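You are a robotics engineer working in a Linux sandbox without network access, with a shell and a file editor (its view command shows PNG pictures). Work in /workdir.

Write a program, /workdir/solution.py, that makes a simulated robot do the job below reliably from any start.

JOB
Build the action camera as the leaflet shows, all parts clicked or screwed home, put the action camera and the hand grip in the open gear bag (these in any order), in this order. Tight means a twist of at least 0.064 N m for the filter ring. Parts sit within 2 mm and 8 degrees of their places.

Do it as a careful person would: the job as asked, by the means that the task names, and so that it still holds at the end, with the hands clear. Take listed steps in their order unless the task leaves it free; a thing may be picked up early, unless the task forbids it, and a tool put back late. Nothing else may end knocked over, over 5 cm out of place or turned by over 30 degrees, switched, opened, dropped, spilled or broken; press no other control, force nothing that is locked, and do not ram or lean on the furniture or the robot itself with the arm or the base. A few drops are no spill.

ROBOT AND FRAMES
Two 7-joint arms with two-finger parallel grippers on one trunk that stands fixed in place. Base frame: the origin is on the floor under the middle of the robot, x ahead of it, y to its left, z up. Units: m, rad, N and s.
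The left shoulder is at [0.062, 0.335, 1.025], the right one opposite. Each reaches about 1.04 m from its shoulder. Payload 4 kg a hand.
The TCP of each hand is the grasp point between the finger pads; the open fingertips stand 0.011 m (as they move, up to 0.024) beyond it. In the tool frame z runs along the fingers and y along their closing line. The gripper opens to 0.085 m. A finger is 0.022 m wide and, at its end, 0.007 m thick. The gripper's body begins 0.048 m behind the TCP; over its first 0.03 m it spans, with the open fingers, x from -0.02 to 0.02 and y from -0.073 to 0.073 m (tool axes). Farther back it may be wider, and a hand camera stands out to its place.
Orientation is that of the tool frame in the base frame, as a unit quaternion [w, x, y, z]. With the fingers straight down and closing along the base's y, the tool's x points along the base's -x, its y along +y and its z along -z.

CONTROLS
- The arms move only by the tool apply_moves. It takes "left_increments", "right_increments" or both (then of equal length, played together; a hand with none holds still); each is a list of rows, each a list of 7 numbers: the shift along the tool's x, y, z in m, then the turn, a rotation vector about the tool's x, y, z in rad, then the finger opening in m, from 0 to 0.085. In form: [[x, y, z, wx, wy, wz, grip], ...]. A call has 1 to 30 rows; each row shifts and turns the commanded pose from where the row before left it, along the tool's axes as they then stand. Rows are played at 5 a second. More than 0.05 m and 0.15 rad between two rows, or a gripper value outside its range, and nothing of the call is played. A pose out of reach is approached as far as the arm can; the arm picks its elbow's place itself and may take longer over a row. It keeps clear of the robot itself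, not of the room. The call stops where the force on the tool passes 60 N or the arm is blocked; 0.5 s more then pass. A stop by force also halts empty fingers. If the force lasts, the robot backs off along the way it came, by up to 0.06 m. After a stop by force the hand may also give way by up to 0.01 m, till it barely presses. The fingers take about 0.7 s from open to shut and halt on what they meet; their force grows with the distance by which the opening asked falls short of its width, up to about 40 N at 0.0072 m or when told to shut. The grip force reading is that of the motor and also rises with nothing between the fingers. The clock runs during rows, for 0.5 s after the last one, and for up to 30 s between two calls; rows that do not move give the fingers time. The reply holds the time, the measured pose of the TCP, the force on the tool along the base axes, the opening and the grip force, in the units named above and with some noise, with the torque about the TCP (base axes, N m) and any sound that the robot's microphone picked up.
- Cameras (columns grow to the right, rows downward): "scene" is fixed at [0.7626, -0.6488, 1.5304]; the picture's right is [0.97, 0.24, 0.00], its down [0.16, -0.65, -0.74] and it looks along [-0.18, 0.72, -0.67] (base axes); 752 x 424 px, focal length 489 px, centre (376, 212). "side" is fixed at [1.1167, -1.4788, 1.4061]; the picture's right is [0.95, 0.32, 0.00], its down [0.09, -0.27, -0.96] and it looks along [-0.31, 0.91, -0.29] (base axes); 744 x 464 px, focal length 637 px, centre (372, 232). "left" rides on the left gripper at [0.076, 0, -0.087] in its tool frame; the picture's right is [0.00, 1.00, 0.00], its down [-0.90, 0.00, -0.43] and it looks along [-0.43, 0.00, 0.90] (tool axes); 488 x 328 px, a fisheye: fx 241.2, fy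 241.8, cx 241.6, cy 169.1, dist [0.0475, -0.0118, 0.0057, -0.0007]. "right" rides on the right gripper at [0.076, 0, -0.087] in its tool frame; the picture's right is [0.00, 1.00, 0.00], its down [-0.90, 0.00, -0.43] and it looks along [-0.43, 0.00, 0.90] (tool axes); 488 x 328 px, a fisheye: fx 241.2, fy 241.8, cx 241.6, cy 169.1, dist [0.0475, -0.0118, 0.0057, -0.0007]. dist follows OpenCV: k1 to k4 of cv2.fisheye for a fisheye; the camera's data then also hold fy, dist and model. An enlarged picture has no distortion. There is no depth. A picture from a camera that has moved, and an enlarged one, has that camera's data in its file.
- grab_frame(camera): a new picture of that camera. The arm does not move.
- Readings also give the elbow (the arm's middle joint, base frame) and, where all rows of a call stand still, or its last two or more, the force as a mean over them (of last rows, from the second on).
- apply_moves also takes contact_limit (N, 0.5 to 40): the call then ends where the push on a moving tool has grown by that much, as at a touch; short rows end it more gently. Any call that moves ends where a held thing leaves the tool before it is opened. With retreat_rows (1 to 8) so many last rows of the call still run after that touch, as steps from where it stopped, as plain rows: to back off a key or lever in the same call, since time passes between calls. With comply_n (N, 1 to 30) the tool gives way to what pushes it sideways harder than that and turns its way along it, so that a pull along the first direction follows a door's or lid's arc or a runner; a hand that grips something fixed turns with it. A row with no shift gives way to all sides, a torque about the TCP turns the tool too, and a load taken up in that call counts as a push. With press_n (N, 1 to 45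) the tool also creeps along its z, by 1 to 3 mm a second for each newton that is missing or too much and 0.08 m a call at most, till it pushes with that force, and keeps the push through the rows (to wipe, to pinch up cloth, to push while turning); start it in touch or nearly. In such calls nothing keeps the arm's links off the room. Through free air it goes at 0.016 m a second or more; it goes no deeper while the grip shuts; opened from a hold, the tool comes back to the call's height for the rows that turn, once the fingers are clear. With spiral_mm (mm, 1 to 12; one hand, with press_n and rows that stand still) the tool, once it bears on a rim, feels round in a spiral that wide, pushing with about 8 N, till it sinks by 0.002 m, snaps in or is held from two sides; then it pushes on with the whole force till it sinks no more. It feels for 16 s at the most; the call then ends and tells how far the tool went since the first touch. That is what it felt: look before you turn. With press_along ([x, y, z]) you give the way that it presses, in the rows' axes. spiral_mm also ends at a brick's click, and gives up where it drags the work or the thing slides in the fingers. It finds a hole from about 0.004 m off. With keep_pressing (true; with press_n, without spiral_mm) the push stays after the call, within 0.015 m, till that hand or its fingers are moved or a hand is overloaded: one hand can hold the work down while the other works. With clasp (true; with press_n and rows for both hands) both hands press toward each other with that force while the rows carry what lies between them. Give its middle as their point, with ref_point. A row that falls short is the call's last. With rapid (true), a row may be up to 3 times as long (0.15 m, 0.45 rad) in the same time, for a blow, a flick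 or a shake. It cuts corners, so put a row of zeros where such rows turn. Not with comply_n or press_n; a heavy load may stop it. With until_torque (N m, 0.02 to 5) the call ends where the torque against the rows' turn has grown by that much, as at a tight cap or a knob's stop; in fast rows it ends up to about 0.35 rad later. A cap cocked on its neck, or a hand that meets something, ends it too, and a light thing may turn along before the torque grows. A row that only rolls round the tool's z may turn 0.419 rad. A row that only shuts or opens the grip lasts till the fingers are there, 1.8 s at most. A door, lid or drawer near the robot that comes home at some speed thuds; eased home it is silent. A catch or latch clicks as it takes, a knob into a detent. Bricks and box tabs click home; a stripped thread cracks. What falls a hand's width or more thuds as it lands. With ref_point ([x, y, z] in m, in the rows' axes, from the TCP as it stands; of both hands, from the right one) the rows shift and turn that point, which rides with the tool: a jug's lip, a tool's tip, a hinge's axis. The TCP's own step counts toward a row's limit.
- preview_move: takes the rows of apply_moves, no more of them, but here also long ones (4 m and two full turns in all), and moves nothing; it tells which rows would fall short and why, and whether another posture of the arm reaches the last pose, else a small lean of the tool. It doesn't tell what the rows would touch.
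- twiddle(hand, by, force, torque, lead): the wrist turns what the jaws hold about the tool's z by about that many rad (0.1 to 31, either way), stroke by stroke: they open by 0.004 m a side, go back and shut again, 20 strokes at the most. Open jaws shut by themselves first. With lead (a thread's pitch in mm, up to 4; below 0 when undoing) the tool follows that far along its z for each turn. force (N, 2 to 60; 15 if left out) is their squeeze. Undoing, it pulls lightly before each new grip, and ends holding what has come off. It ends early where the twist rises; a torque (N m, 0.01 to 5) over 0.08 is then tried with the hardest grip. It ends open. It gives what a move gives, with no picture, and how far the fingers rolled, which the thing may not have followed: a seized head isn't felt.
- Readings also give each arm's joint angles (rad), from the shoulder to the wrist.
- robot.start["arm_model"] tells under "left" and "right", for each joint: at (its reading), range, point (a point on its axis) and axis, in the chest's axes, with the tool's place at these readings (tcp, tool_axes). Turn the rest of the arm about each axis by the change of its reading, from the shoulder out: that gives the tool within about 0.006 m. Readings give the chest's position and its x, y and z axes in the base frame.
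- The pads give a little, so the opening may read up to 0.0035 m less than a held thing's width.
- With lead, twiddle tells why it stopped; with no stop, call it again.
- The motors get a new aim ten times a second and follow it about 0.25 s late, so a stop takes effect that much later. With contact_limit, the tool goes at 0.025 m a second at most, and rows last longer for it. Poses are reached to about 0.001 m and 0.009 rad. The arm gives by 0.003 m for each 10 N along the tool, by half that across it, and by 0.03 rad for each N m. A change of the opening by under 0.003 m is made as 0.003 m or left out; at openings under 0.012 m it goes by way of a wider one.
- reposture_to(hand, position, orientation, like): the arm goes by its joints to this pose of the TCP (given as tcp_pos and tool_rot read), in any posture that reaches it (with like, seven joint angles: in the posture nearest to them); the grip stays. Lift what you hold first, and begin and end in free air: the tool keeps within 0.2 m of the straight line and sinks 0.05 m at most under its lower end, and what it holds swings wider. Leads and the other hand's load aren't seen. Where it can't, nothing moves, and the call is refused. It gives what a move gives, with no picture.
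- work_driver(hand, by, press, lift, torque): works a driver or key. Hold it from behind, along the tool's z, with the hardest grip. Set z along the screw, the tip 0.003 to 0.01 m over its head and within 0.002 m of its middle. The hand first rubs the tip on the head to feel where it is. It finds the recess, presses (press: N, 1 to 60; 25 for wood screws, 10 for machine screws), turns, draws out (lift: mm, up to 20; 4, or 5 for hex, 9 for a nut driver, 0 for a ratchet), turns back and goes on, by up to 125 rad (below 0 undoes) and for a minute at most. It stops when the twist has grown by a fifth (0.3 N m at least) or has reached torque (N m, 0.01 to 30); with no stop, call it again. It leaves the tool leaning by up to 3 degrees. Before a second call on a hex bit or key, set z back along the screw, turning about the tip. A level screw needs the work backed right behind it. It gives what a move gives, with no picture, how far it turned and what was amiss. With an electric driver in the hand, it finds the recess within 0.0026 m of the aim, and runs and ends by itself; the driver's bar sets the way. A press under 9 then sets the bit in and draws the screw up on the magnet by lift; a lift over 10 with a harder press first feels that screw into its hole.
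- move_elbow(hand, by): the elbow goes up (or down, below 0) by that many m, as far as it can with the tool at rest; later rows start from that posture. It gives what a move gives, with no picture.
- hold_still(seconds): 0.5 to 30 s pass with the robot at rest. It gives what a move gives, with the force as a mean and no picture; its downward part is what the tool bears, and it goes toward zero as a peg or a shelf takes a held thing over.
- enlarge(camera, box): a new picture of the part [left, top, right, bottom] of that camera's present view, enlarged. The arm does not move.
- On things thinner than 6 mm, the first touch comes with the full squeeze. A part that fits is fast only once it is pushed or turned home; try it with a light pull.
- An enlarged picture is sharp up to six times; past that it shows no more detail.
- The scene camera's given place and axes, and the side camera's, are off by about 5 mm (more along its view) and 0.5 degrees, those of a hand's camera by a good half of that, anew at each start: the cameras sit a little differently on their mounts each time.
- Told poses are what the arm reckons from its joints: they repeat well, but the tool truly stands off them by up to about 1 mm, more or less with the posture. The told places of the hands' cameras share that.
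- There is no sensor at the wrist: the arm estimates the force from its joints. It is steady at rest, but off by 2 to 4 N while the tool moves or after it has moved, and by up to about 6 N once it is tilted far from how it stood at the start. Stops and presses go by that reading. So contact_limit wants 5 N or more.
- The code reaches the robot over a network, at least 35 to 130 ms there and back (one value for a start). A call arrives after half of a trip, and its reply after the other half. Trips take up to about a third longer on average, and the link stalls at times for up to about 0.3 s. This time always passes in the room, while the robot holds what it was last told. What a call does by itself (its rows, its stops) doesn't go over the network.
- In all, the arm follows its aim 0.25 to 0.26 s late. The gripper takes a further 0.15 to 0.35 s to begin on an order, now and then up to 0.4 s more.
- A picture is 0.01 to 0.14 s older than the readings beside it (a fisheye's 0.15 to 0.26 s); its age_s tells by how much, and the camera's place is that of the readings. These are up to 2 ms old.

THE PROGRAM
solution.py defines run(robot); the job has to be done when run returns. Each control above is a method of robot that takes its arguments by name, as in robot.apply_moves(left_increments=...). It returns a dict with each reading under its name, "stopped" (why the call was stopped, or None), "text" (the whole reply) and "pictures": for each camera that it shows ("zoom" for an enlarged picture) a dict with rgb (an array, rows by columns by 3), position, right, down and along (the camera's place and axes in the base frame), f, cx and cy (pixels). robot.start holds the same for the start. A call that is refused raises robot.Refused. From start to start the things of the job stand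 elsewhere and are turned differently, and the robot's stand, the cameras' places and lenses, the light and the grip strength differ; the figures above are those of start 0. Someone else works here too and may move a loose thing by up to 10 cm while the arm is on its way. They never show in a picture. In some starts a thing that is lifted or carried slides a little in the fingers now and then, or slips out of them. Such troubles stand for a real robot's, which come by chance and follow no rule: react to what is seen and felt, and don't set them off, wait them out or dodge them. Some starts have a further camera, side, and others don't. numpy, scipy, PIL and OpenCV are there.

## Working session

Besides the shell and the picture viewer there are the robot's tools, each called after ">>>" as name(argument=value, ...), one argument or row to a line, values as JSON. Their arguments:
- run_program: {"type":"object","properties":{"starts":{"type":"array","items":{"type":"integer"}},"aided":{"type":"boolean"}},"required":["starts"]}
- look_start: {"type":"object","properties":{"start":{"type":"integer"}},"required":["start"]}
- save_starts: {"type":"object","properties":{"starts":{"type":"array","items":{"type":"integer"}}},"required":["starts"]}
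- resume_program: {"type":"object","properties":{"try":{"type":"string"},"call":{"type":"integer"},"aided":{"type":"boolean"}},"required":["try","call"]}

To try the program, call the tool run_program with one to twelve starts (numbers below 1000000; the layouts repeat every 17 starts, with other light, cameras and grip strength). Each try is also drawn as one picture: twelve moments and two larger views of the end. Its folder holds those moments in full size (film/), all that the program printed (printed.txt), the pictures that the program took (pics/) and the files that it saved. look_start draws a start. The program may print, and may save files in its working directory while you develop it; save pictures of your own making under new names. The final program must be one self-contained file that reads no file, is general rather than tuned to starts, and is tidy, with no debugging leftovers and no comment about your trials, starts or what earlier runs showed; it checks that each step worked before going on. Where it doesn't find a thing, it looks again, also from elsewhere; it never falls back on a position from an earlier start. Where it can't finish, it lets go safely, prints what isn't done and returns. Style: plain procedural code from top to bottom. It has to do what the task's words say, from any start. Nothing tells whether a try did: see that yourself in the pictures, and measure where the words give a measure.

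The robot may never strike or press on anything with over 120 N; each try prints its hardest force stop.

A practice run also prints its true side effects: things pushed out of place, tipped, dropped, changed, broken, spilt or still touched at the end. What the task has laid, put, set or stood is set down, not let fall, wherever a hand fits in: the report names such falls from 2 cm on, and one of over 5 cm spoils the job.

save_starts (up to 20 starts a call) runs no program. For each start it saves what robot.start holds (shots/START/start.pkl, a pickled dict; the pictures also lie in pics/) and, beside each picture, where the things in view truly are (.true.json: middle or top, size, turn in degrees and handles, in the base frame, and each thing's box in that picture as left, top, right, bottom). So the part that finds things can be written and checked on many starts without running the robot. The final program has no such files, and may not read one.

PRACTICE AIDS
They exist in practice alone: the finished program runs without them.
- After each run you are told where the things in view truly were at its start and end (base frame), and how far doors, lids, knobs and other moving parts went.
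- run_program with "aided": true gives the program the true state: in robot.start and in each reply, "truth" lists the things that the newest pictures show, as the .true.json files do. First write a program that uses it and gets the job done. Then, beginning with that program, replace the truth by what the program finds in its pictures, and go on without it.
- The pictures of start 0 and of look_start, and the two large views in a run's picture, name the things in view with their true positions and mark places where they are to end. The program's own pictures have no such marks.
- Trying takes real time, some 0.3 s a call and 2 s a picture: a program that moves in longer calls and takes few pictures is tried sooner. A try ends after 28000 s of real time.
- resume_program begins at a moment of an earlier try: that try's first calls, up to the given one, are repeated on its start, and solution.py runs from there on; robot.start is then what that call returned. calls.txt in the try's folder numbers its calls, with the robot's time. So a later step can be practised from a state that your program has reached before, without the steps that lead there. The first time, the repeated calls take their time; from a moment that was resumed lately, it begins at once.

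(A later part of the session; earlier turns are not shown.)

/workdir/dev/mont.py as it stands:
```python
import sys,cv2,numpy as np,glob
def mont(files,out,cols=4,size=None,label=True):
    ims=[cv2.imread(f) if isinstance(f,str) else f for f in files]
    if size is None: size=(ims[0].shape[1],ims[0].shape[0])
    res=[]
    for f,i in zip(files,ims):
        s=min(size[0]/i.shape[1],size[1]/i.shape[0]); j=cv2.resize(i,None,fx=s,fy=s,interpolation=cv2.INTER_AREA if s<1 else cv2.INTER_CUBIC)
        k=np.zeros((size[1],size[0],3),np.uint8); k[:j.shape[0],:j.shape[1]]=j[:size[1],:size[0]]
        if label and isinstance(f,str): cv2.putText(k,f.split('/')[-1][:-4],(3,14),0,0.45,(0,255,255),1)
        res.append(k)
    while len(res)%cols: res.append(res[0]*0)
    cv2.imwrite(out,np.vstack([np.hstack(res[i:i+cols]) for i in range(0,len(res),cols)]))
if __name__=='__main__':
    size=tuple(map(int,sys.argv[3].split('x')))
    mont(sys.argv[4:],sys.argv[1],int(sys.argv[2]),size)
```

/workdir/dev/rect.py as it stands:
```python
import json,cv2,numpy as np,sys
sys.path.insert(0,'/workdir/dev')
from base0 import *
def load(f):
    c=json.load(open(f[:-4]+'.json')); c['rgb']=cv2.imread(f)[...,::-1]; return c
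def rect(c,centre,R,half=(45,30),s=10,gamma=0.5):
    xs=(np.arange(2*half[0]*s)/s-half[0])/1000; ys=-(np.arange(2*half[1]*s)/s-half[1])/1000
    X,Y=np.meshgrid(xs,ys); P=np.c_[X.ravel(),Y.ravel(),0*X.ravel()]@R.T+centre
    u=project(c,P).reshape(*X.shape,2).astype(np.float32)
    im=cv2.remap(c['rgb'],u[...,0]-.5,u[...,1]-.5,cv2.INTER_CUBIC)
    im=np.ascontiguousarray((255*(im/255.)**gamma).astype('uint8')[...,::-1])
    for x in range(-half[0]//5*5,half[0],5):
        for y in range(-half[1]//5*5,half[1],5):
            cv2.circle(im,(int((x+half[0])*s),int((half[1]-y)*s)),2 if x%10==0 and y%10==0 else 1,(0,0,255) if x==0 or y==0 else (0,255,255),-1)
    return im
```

```bash
cd /workdir; d=$(ls -d runs/* | tail -1); cut -c1-170 $d/printed.txt | head -28;python3 dev/mont.py /tmp/a.png 3 600x400 $(ls $d/pics/*zoom.png | tail -6)
```

```text
settled [ 0.2     0.     -0.3338]
gripped lens cap: p=[ 700.  -261.2  774.3] yaw=-137.7 F=[1.0, -0.9, 3.3] T=[0.04, 0.42, -0.04] w=0.0353 t=491.9 []
move off [-1.7 -0.6 -1.3] None [0.117, 0.984, 0.038, 0.96, -0.042, 1.203, 0.658]
settled [0.2973 0.3133 0.2662]
   cam in tool [ 77.9  -0.8 -85.7]
touch: p=[ 553.3 -103.6  810.7] yaw=-166.7 F=[0.2, -0.3, 2.9] T=[-0.02, 0.15, 0.06] w=0.0353 t=500.1 ["stopped in row 9 (right hand): the force on the tool changed by as 
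   base of part at 35.93376917883007
press 6: p=[ 553.5 -103.4  810.5] yaw=-166.7 F=[-0.1, -0.6, 5.9] T=[-0.01, 0.2, 0.06] w=0.0353 t=501.9 []
   base of part at 35.73376917883009
press 10: p=[ 553.6 -103.2  810.4] yaw=-166.7 F=[-0.1, -0.5, 9.1] T=[0.0, 0.21, 0.07] w=0.0353 t=503.6 []
   base of part at 35.6337691788301
press 15: p=[ 554.2 -102.6  810. ] yaw=-166.6 F=[-1.6, -1.7, 15.2] T=[-0.07, 0.15, 0.08] w=0.0353 t=505.4 []
   base of part at 35.233769178830144
press 20: p=[ 554.9 -102.5  809.7] yaw=-167.1 F=[-2.7, -1.7, 20.1] T=[0.19, 0.33, 0.01] w=0.0353 t=507.1 []
   base of part at 34.93376917883006
press 25: p=[ 555.7 -102.3  809.4] yaw=-167.1 F=[-2.3, -1.9, 24.9] T=[-0.02, 0.28, 0.1] w=0.0353 t=508.8 []
   base of part at 34.6337691788301
press 32: p=[ 556.6 -101.6  804.8] yaw=-167.3 F=[-2.8, -2.3, 28.6] T=[0.09, 0.33, -0.02] w=0.0346 t=510.6 ['heard: snap']
   base of part at 30.03376917883005
   cam in tool [ 77.7  -0.5 -85.6]
relax: p=[ 555.7 -102.4  805. ] yaw=-166.7 F=[3.2, 1.1, 6.4] T=[-0.05, -0.01, 0.17] w=0.0346 t=511.8 []
move off [-2.2 -0.4 -2.2] None [0.522, 0.717, 0.159, 1.429, -0.12, 0.998, -0.105]
   cam in tool [ 77.7  -0.5 -85.9]
   TRUE action camera {'centre': [0.57, -0.099, 0.756], 'yaw': 12.0, 'tilt': 0, 'foot_top_z': [0.749, 0.763]}
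   TRUE lens cap {'centre': [0.555, -0.103, 0.789], 'yaw': -33.0, 'tilt': 0, 'foot_top_z': [0.784, 0.794]}
move off [ 1.  -1.1  1.8] None [0.41, 0.955, 0.024, 1.134, -0.023, 1.059, 0.351]
move off [-0.3  0.4  2.1] None [0.412, 0.955, 0.023, 1.138, -0.024, 1.056, 0.349]
move off [-0.4  1.   2.9] None [0.41, 0.955, 0.021, 1.138, -0.026, 1.054, 0.351]
```

View /tmp/a.png

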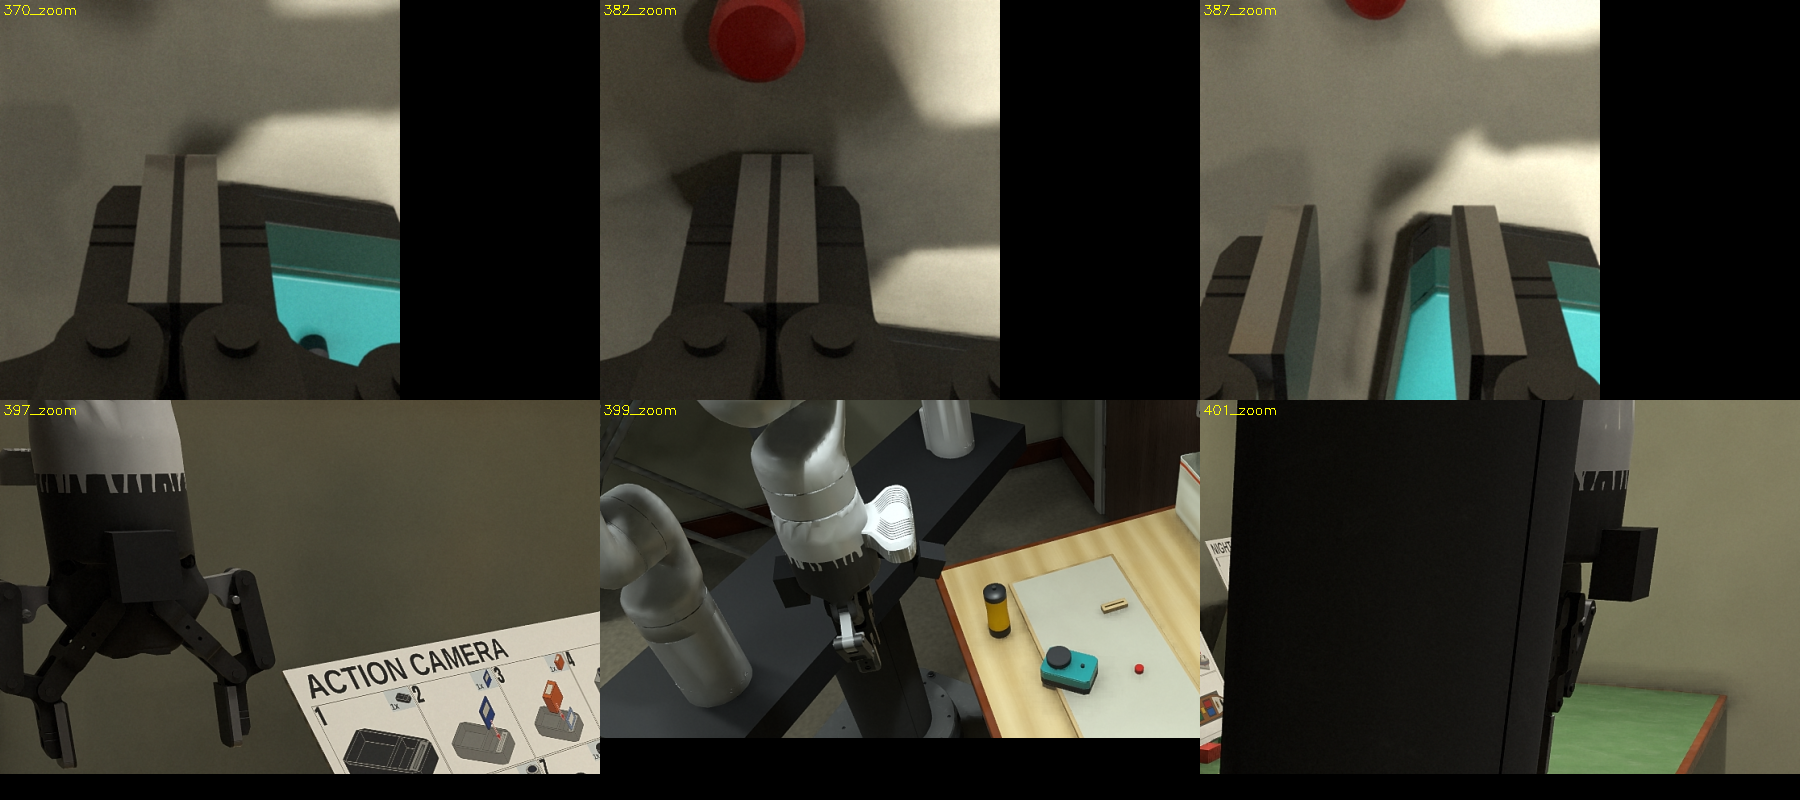

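```bash
cd /workdir; python3 - <<'E'
import sys,pickle; sys.path.insert(0,'/workdir/dev')
from rect import *
from mont import mont
ims=[]
for s,k in ((2,'side'),(5,'side'),(8,'side'),(8,'scene')):
    d=pickle.load(open(f'shots/{s}/start.pkl','rb')); c=d['pictures'][k]; print(s,k,c['position'],c['along'],c['f'])
    ims.append((255*(c['rgb'][...,::-1]/255.)**0.7).astype('uint8'))
mont(ims,'/tmp/a.png',2,(752,464))
E
```

```text
2 side [0.1721 0.7549 1.1086] [ 0.3286 -0.9221 -0.2046] 637.4
5 side [ 0.0438 -0.7648  1.1016] [ 0.4991  0.8397 -0.2142] 620.2
8 side [ 0.9744 -0.8917  1.246 ] [-0.3485  0.8695 -0.3499] 623.4
8 scene [ 0.7245 -0.8166  2.0068] [-0.0636  0.5705 -0.8188] 582.5
```

View /tmp/a.png

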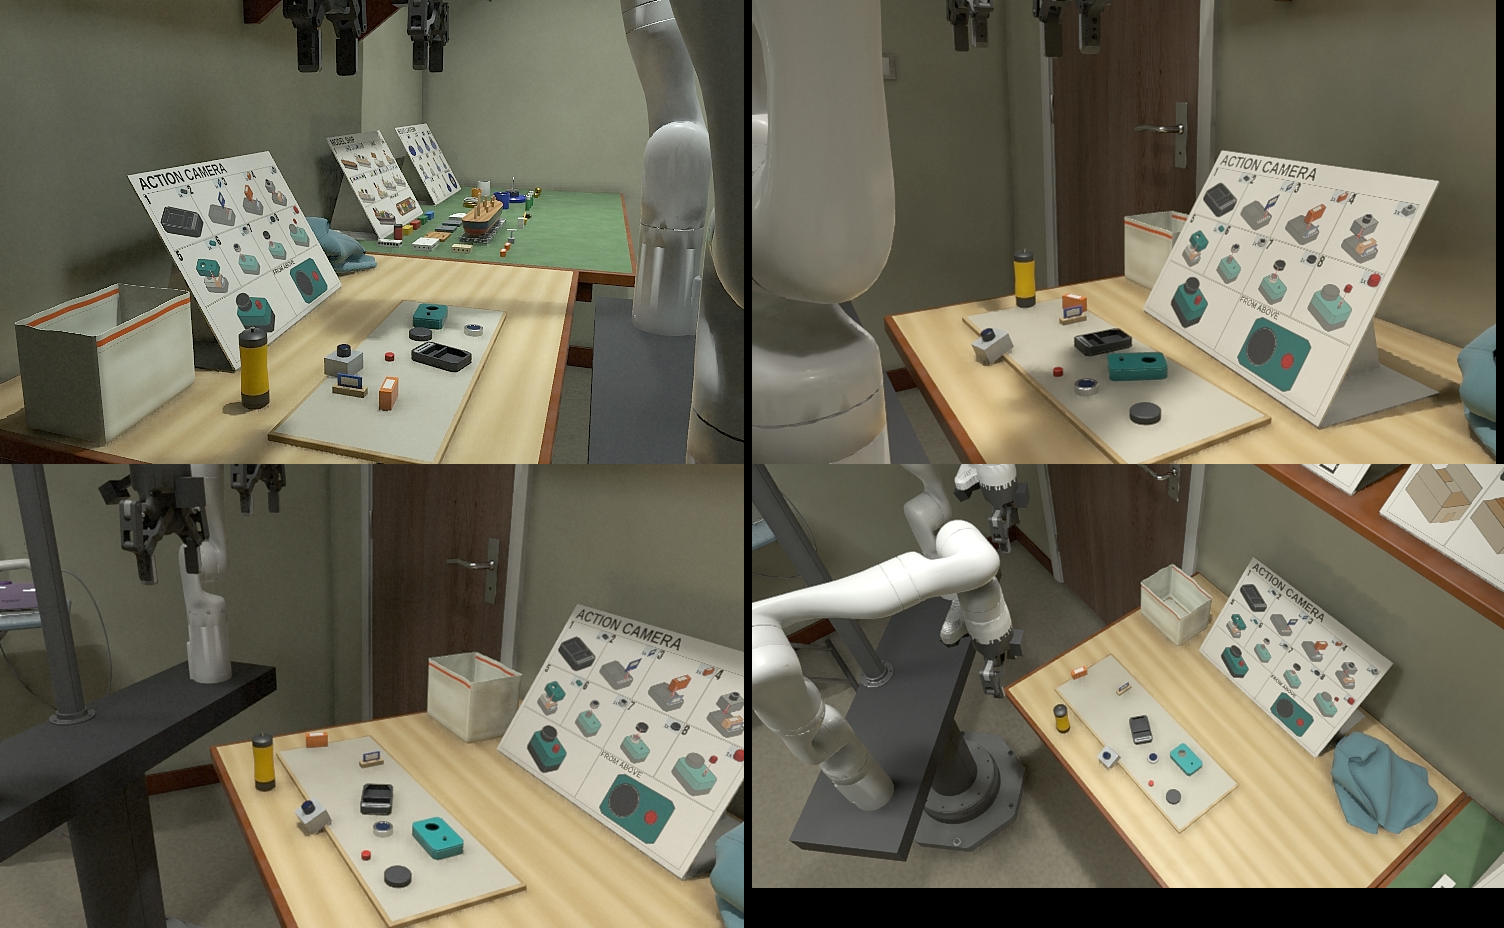

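```bash
cd /workdir; ls; ls dev runs; cat dev/base1.py; cat dev/rect.py
```

```text
dev
pics
runs
shots
solution.py
start0
dev:
base0.py
base1.py
mont.py
rect.py
t1.py
t2.py
t3.py
t4.py
t5.py
t6.py
t7.py

runs:
002_start0
003_start2
004_start4
005_start4
006_start4
007_start4
008_start4
009_start4
010_start4
011_start4
import numpy as np, cv2, time, pickle
from scipy.spatial.transform import Rotation as Rot
np.set_printoptions(precision=4,suppress=True,linewidth=200)
S={}; CMD={}; G={}
def note(r):
    if 'left_tcp_pos' in r: S['r']=r
    return r
def pose(h):
    r=S['r']; q=r[h+'_tool_rot']
    return np.array(r[h+'_tcp_pos'],float), Rot.from_quat([q[1],q[2],q[3],q[0]]).as_matrix()
def Rz(a): return Rot.from_rotvec([0,0,a]).as_matrix()
def Ry(a): return Rot.from_rotvec([0,a,0]).as_matrix()
def Rx(a): return Rot.from_rotvec([a,0,0]).as_matrix()
def down(yaw): return Rz(yaw)@np.diag([-1.,1,-1])
def yaw_of(R): return np.arctan2(-R[0,1],R[1,1])
def tip(w): return np.sqrt(0.05715**2-(w/2-0.0055)**2)-0.033
def init(robot):
    note(robot.start)
    for h in('left','right'): CMD[h]=pose(h); G[h]=min(0.085,S['r'][h+'_gripper_width'])
def rows_to(p0,R0,p1,R1,grip,step=0.04,turn=0.13):
    w=Rot.from_matrix(R0.T@R1).as_rotvec()
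    n=int(max(1,np.ceil(np.linalg.norm(p1-p0)/step),np.ceil(np.linalg.norm(w)/turn)))
    out=[];R=R0
    for i in range(n):
        out.append([*(R.T@(p1-p0)/n),*(w/n),grip]); R=R@Rot.from_rotvec(w/n).as_matrix()
    return [[float(v) for v in r] for r in out]
def extra(r):
    return [l for l in r['text'].split('\n') if not l.startswith(('left','right_','chest','time','right joints'))]
def rep(h,tag):
    r=S['r']; p,R=pose(h)
    print(f"{tag}: p={np.round(p*1000,1)} yaw={np.degrees(yaw_of(R)):.1f} F={r[h+'_ft_force']} T={r[h+'_ft_torque']} w={r[h+'_gripper_width']} t={r['time']}",[e[:150] for e in extra(r)])
def move(robot,h,p,R=None,grip=None,step=0.04,turn=0.13,**k):
    p=np.array(p,float)
    if R is None: R=CMD[h][1]
    if grip is not None: G[h]=grip
    rows=rows_to(*CMD[h],p,R,G[h],step,turn)
    for i in range(0,len(rows),30):
        r=note(robot.apply_moves(**{h+'_increments':rows[i:i+30]},**k))
        if r['stopped']: break
    q,Q=pose(h); CMD[h]=(p,R)
    if r['stopped'] or np.linalg.norm(q-p)>0.002:
        CMD[h]=(q,Q)
        if not k: print('move off',np.round((q-p)*1000,1),r['stopped'],r[h+'_joint angles'])
    return r
def go(robot,h,p,yaw,grip=None,**k):
    "yaw unwrapped in (-5,0.6)"
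    y0=yaw_of(CMD[h][1]); y0=(y0-1.1)%(2*np.pi)-2*np.pi+1.1
    p0=CMD[h][0]; n=int(abs(yaw-y0)/2.5)+1
    for i in range(1,n+1): r=move(robot,h,p0+(np.array(p)-p0)*i/n,down(y0+(yaw-y0)*i/n),grip,**k)
    return r
def grip(robot,h,w,n=1):
    G[h]=w
    return note(robot.apply_moves(**{h+'_increments':[[0,0,0,0,0,0,w]]*n}))
def still(robot,h,n,**k):
    return note(robot.apply_moves(**{h+'_increments':[[0,0,0,0,0,0,G[h]]]*n},**k))
def project(c,P):
    d=np.atleast_2d(P)-np.array(c['position']); x=d@np.array(c['right']);y=d@np.array(c['down']);z=d@np.array(c['along'])
    if c.get('model')=='fisheye':
        r=np.hypot(x,y)+1e-12; t=np.arctan2(r,z); k=c['dist']; td=t*(1+k[0]*t**2+k[1]*t**4+k[2]*t**6+k[3]*t**8)
        return np.c_[c['cx']+c['f']*td*x/r,c['cy']+c['fy']*td*y/r]
    return np.c_[c['cx']+c['f']*x/z,c['cy']+c['f']*y/z]
def zoom(robot,h,P,s):
    g=robot.grab_frame(camera=h); cam=g['pictures'][h]
    u=project(cam,P)[0]
    if h in CMD:
        p,R=pose(h); print('   cam in tool',np.round(R.T@(cam['position']-p)*1000,1))
    H,W=cam['rgb'].shape[:2]; u=np.clip(u,s,[W-s,H-s])
    return robot.enlarge(camera=h,box=[int(u[0]-s),int(u[1]-s),int(u[0]+s),int(u[1]+s)])
SH={'left':np.array([0.062,0.335,1.025]),'right':np.array([0.062,-0.335,1.025])}
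def wr(a): return (a+np.pi)%(2*np.pi)-np.pi
def az(h,p): return np.arctan2(p[1]-SH[h][1],p[0]-SH[h][0])
def go(robot,h,p,yaw,grip=None,**k):
    p=np.array(p,float); p0,R0=CMD[h]; y0=yaw_of(R0)
    q7=S['r'][h+'_joint angles'][6]*(1 if h=='right' else -1)
    u0=q7+wr(y0-az(h,p0)-np.pi-q7); u1=wr(yaw-az(h,p)-np.pi)
    dy=u1-u0+az(h,p)-az(h,p0); n=int(abs(dy)/2.5)+1
    for i in range(1,n+1): r=move(robot,h,p0+(p-p0)*i/n,down(y0+dy*i/n),grip,**k)
    return r
def yaw_u(h,p,u): return u+az(h,p)+np.pi
import json,cv2,numpy as np,sys
sys.path.insert(0,'/workdir/dev')
from base0 import *
def load(f):
    c=json.load(open(f[:-4]+'.json')); c['rgb']=cv2.imread(f)[...,::-1]; return c
def rect(c,centre,R,half=(45,30),s=10,gamma=0.5):
    xs=(np.arange(2*half[0]*s)/s-half[0])/1000; ys=-(np.arange(2*half[1]*s)/s-half[1])/1000
    X,Y=np.meshgrid(xs,ys); P=np.c_[X.ravel(),Y.ravel(),0*X.ravel()]@R.T+centre
    u=project(c,P).reshape(*X.shape,2).astype(np.float32)
    im=cv2.remap(c['rgb'],u[...,0]-.5,u[...,1]-.5,cv2.INTER_CUBIC)
    im=np.ascontiguousarray((255*(im/255.)**gamma).astype('uint8')[...,::-1])
    for x in range(-half[0]//5*5,half[0],5):
        for y in range(-half[1]//5*5,half[1],5):
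            cv2.circle(im,(int((x+half[0])*s),int((half[1]-y)*s)),2 if x%10==0 and y%10==0 else 1,(0,0,255) if x==0 or y==0 else (0,255,255),-1)
    return im
```

View /workdir/start0/pics/000_scene.png

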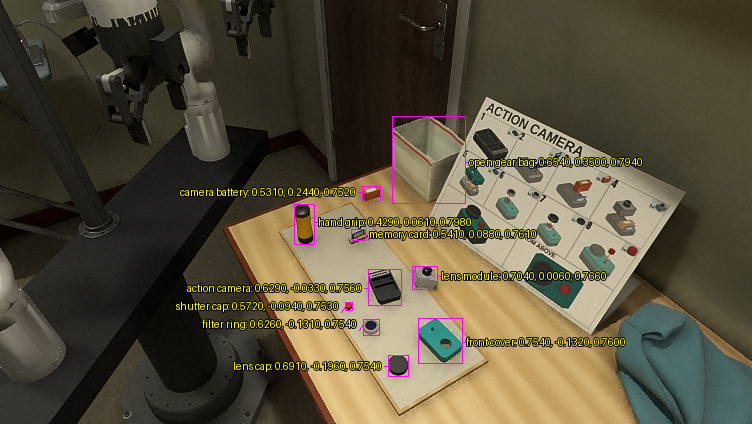

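```bash
cd /workdir; ls runs/003_start2/pics | grep png | tr '\n' ' '; echo; ls runs/004_start4/pics | grep png | tr '\n' ' '; echo; cat dev/t7.py; cat dev/mont.py; cat shots/0/pics/000_scene.true.json | head -60; cat runs/003_start2/pics/$(ls runs/003_start2/pics | grep zoom.json | head -1)
```

```text
000_left.png 000_right.png 000_scene.png 000_side.png 002_right.png 003_zoom.png 006_right.png 007_zoom.png 011_right.png 012_zoom.png 014_right.png 015_zoom.png 018_right.png 019_zoom.png 021_right.png 022_zoom.png 025_right.png 026_zoom.png 028_right.png 029_zoom.png 032_right.png 033_zoom.png 035_right.png 036_zoom.png 039_right.png 040_zoom.png 042_right.png 043_zoom.png 046_right.png 047_zoom.png 049_right.png 050_zoom.png 053_right.png 054_zoom.png 056_right.png 057_zoom.png 
000_left.png 000_right.png 000_scene.png 000_side.png 009_right.png 010_zoom.png 012_left.png 013_zoom.png 016_left.png 017_zoom.png 030_right.png 031_zoom.png 034_left.png 035_zoom.png 037_left.png 038_zoom.png 051_right.png 052_zoom.png 055_left.png 056_zoom.png 058_left.png 059_zoom.png 073_right.png 074_zoom.png 076_left.png 077_zoom.png 080_left.png 081_zoom.png 094_right.png 095_zoom.png 098_left.png 099_zoom.png 101_left.png 102_zoom.png 116_right.png 117_zoom.png 119_left.png 120_zoom.png 123_left.png 124_zoom.png 137_right.png 138_zoom.png 140_left.png 141_zoom.png 144_left.png 145_zoom.png 157_right.png 158_zoom.png 161_left.png 162_zoom.png 164_left.png 165_zoom.png 
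def truth(robot):
    r=robot.grab_frame(camera='scene')
    return {t['name']:t for t in r['truth']}
def show(T,*names):
    for n in names:
        if n in T: print('   TRUE',n,{k:v for k,v in T[n].items() if k not in('name','box','size')})
def best(h,p,yaw):
    u=wr(yaw-az(h,p)-np.pi)
    return yaw if abs(u)<np.pi/2 else yaw+np.pi
def settle(robot,h,p):
    for i in range(3):
        e=p-pose(h)[0]
        if np.linalg.norm(e[:2])<0.0005: break
        c=CMD[h][0]+e*0.8; R=CMD[h][1]; move(robot,h,c); CMD[h]=(c,R)
    print('settled',(p-pose(h)[0])*1000)
def run(robot):
    robot.start=robot.hold_still(seconds=0.5); init(robot)
    h='right'
    go(robot,h,[0.45,-0.2,0.95],-2.5)
    T=truth(robot)
    for name,w,gz,bx,bz,yaw in [('lens cap',0.036,0.003,-0.0155,0.042,-2.4),('shutter cap',0.014,0.003,0.0205,0.037,-2.4)]:
        B=np.array(T['action camera']['centre']); B[2]=0.749; by=np.radians(T['front cover']['yaw'])
        c=np.array(T[name]['centre'])
        p=np.array([c[0],c[1],T[name]['foot_top_z'][0]+gz+tip(w)])
        go(robot,h,[p[0],p[1],0.87],yaw,w+0.02)
        move(robot,h,p+[0,0,0.025]); settle(robot,h,p+[0,0,0.025]); move(robot,h,CMD[h][0]-[0,0,0.025],step=0.01); grip(robot,h,0.0); rep(h,'gripped '+name)
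        move(robot,h,p+[0,0,0.06])
        q=B+Rz(by)@[bx,0,bz+gz+tip(w)]
        go(robot,h,[q[0],q[1],p[2]+0.06],best(h,q,by))
        move(robot,h,q+[0,0,0.004],step=0.01); settle(robot,h,q+[0,0,0.004])
        zoom(robot,h,pose(h)[0]+[0,0,-0.03],60)
        move(robot,h,CMD[h][0]-[0,0,0.03],step=0.002,contact_limit=6)
        rep(h,'touch'); print('   base of part at',(pose(h)[0][2]-gz-tip(w)-0.749)*1000)
        for f in (6,10,15,20,25,32,40,45):
            r=still(robot,h,6,press_n=f)
            rep(h,'press %d'%f); print('   base of part at',(pose(h)[0][2]-gz-tip(w)-0.749)*1000)
            if 'heard' in r['text']: break
        zoom(robot,h,pose(h)[0]+[0,0,-0.03],60)
        note(robot.apply_moves(**{h+'_increments':[[0,0,-0.00015*f,0,0,0,G[h]]]*3}))
        rep(h,'relax')
        grip(robot,h,w+0.008); CMD[h]=pose(h); move(robot,h,pose(h)[0]+[0,0,0.06]); CMD[h]=pose(h)
        zoom(robot,h,q-[0,0,0.03],60)
        T2=truth(robot); show(T2,'action camera',name); T.update(T2)
    go(robot,h,[0.4,-0.35,1.0],-2.5)
    h='left'
    go(robot,h,[0.6,0.3,1.0],yaw_u(h,[0.6,0.3],2.3),0.085); robot.grab_frame(camera=h)
    pass
    go(robot,h,[0.58,0.28,1.0],yaw_u(h,[0.6,0.3],0.5),0.085); robot.grab_frame(camera=h)
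    pass
    zoom(robot,'side',[0.58,0.28,1.1],90)
    zoom(robot,'scene',[0.4,-0.35,1.1],130)
    zoom(robot,'side',[0.4,-0.35,1.1],90)
import sys,cv2,numpy as np,glob
def mont(files,out,cols=4,size=None,label=True):
    ims=[cv2.imread(f) if isinstance(f,str) else f for f in files]
    if size is None: size=(ims[0].shape[1],ims[0].shape[0])
    res=[]
    for f,i in zip(files,ims):
        s=min(size[0]/i.shape[1],size[1]/i.shape[0]); j=cv2.resize(i,None,fx=s,fy=s,interpolation=cv2.INTER_AREA if s<1 else cv2.INTER_CUBIC)
        k=np.zeros((size[1],size[0],3),np.uint8); k[:j.shape[0],:j.shape[1]]=j[:size[1],:size[0]]
        if label and isinstance(f,str): cv2.putText(k,f.split('/')[-1][:-4],(3,14),0,0.45,(0,255,255),1)
        res.append(k)
    while len(res)%cols: res.append(res[0]*0)
    cv2.imwrite(out,np.vstack([np.hstack(res[i:i+cols]) for i in range(0,len(res),cols)]))
if __name__=='__main__':
    size=tuple(map(int,sys.argv[3].split('x')))
    mont(sys.argv[4:],sys.argv[1],int(sys.argv[2]),size)
{"time_s": 0.0, "things": [{"name": "action camera", "centre": [0.629, -0.033, 0.756], "size": [0.074, 0.048, 0.014], "yaw": 123.0, "tilt": 0, "foot_top_z": [0.749, 0.763], "box": [368, 269, 401, 305]}, {"name": "memory card", "centre": [0.541, 0.088, 0.761], "size": [0.002, 0.032, 0.024], "yaw": -45.0, "tilt": 0, "foot_top_z": [0.749, 0.773], "box": [351, 229, 365, 240]}, {"name": "camera battery", "centre": [0.531, 0.244, 0.752], "size": [0.015, 0.041, 0.024], "yaw": 129.0, "tilt": 0, "foot_top_z": [0.74, 0.764], "box": [362, 186, 380, 201]}, {"name": "lens module", "centre": [0.704, 0.006, 0.766], "size": [0.036, 0.041, 0.036], "yaw": -73.0, "tilt": 20, "foot_top_z": [0.74, 0.792], "box": [412, 266, 437, 289]}, {"name": "front cover", "centre": [0.754, -0.132, 0.76],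 "size": [0.074, 0.048, 0.022], "yaw": 141.0, "tilt": 0, "foot_top_z": [0.749, 0.771], "box": [418, 318, 462, 363]}, {"name": "filter ring", "centre": [0.626, -0.131, 0.754], "size": [0.029, 0.029, 0.01], "yaw": -45.0, "tilt": 0, "foot_top_z": [0.749, 0.759], "box": [363, 319, 379, 335]}, {"name": "lens cap", "centre": [0.691, -0.196, 0.754], "size": [0.036, 0.036, 0.01], "yaw": -45.0, "tilt": 0, "foot_top_z": [0.749, 0.759], "box": [388, 355, 408, 376]}, {"name": "shutter cap", "centre": [0.572, -0.094, 0.753], "size": [0.014, 0.014, 0.009], "yaw": -160.0, "tilt": 0, "foot_top_z": [0.749, 0.758], "box": [345, 302, 352, 310]}, {"name": "open gear bag", "centre": [0.654, 0.35, 0.794], "corners": [[0.559, 0.368, 0.84], [0.672, 0.255, 0.74], [0.749, 0.332, 0.74], [0.636, 0.445, 0.74]], "top_z": 0.865, "box": [392, 116, 465, 203]}, {"name": "hand grip", "centre": [0.429, 0.061, 0.798], "size": [0.034, 0.034, 0.099], "yaw": 2.0, "tilt": 0, "foot_top_z": [0.749, 0.848], "box": [294, 204, 314, 244]}]}{"position": [0.325, -0.0564, 0.9171], "right": [0.0005, 1.0, 0.0005], "down": [0.9025, -0.0007, 0.4307], "along": [0.4307, 0.0002, -0.9025], "f": 488.3, "cx": 236.2, "cy": 371.9, "age_s": 0.172}
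```

```bash
cd /workdir; python3 dev/mont.py /tmp/m.png 4 488x424 $(ls runs/003_start2/pics/*zoom.png | head -12); python3 dev/mont.py /tmp/m2.png 3 752x424 shots/{1,5,6,7,9,11}/pics/000_scene.png
```

```text
(no output)
```

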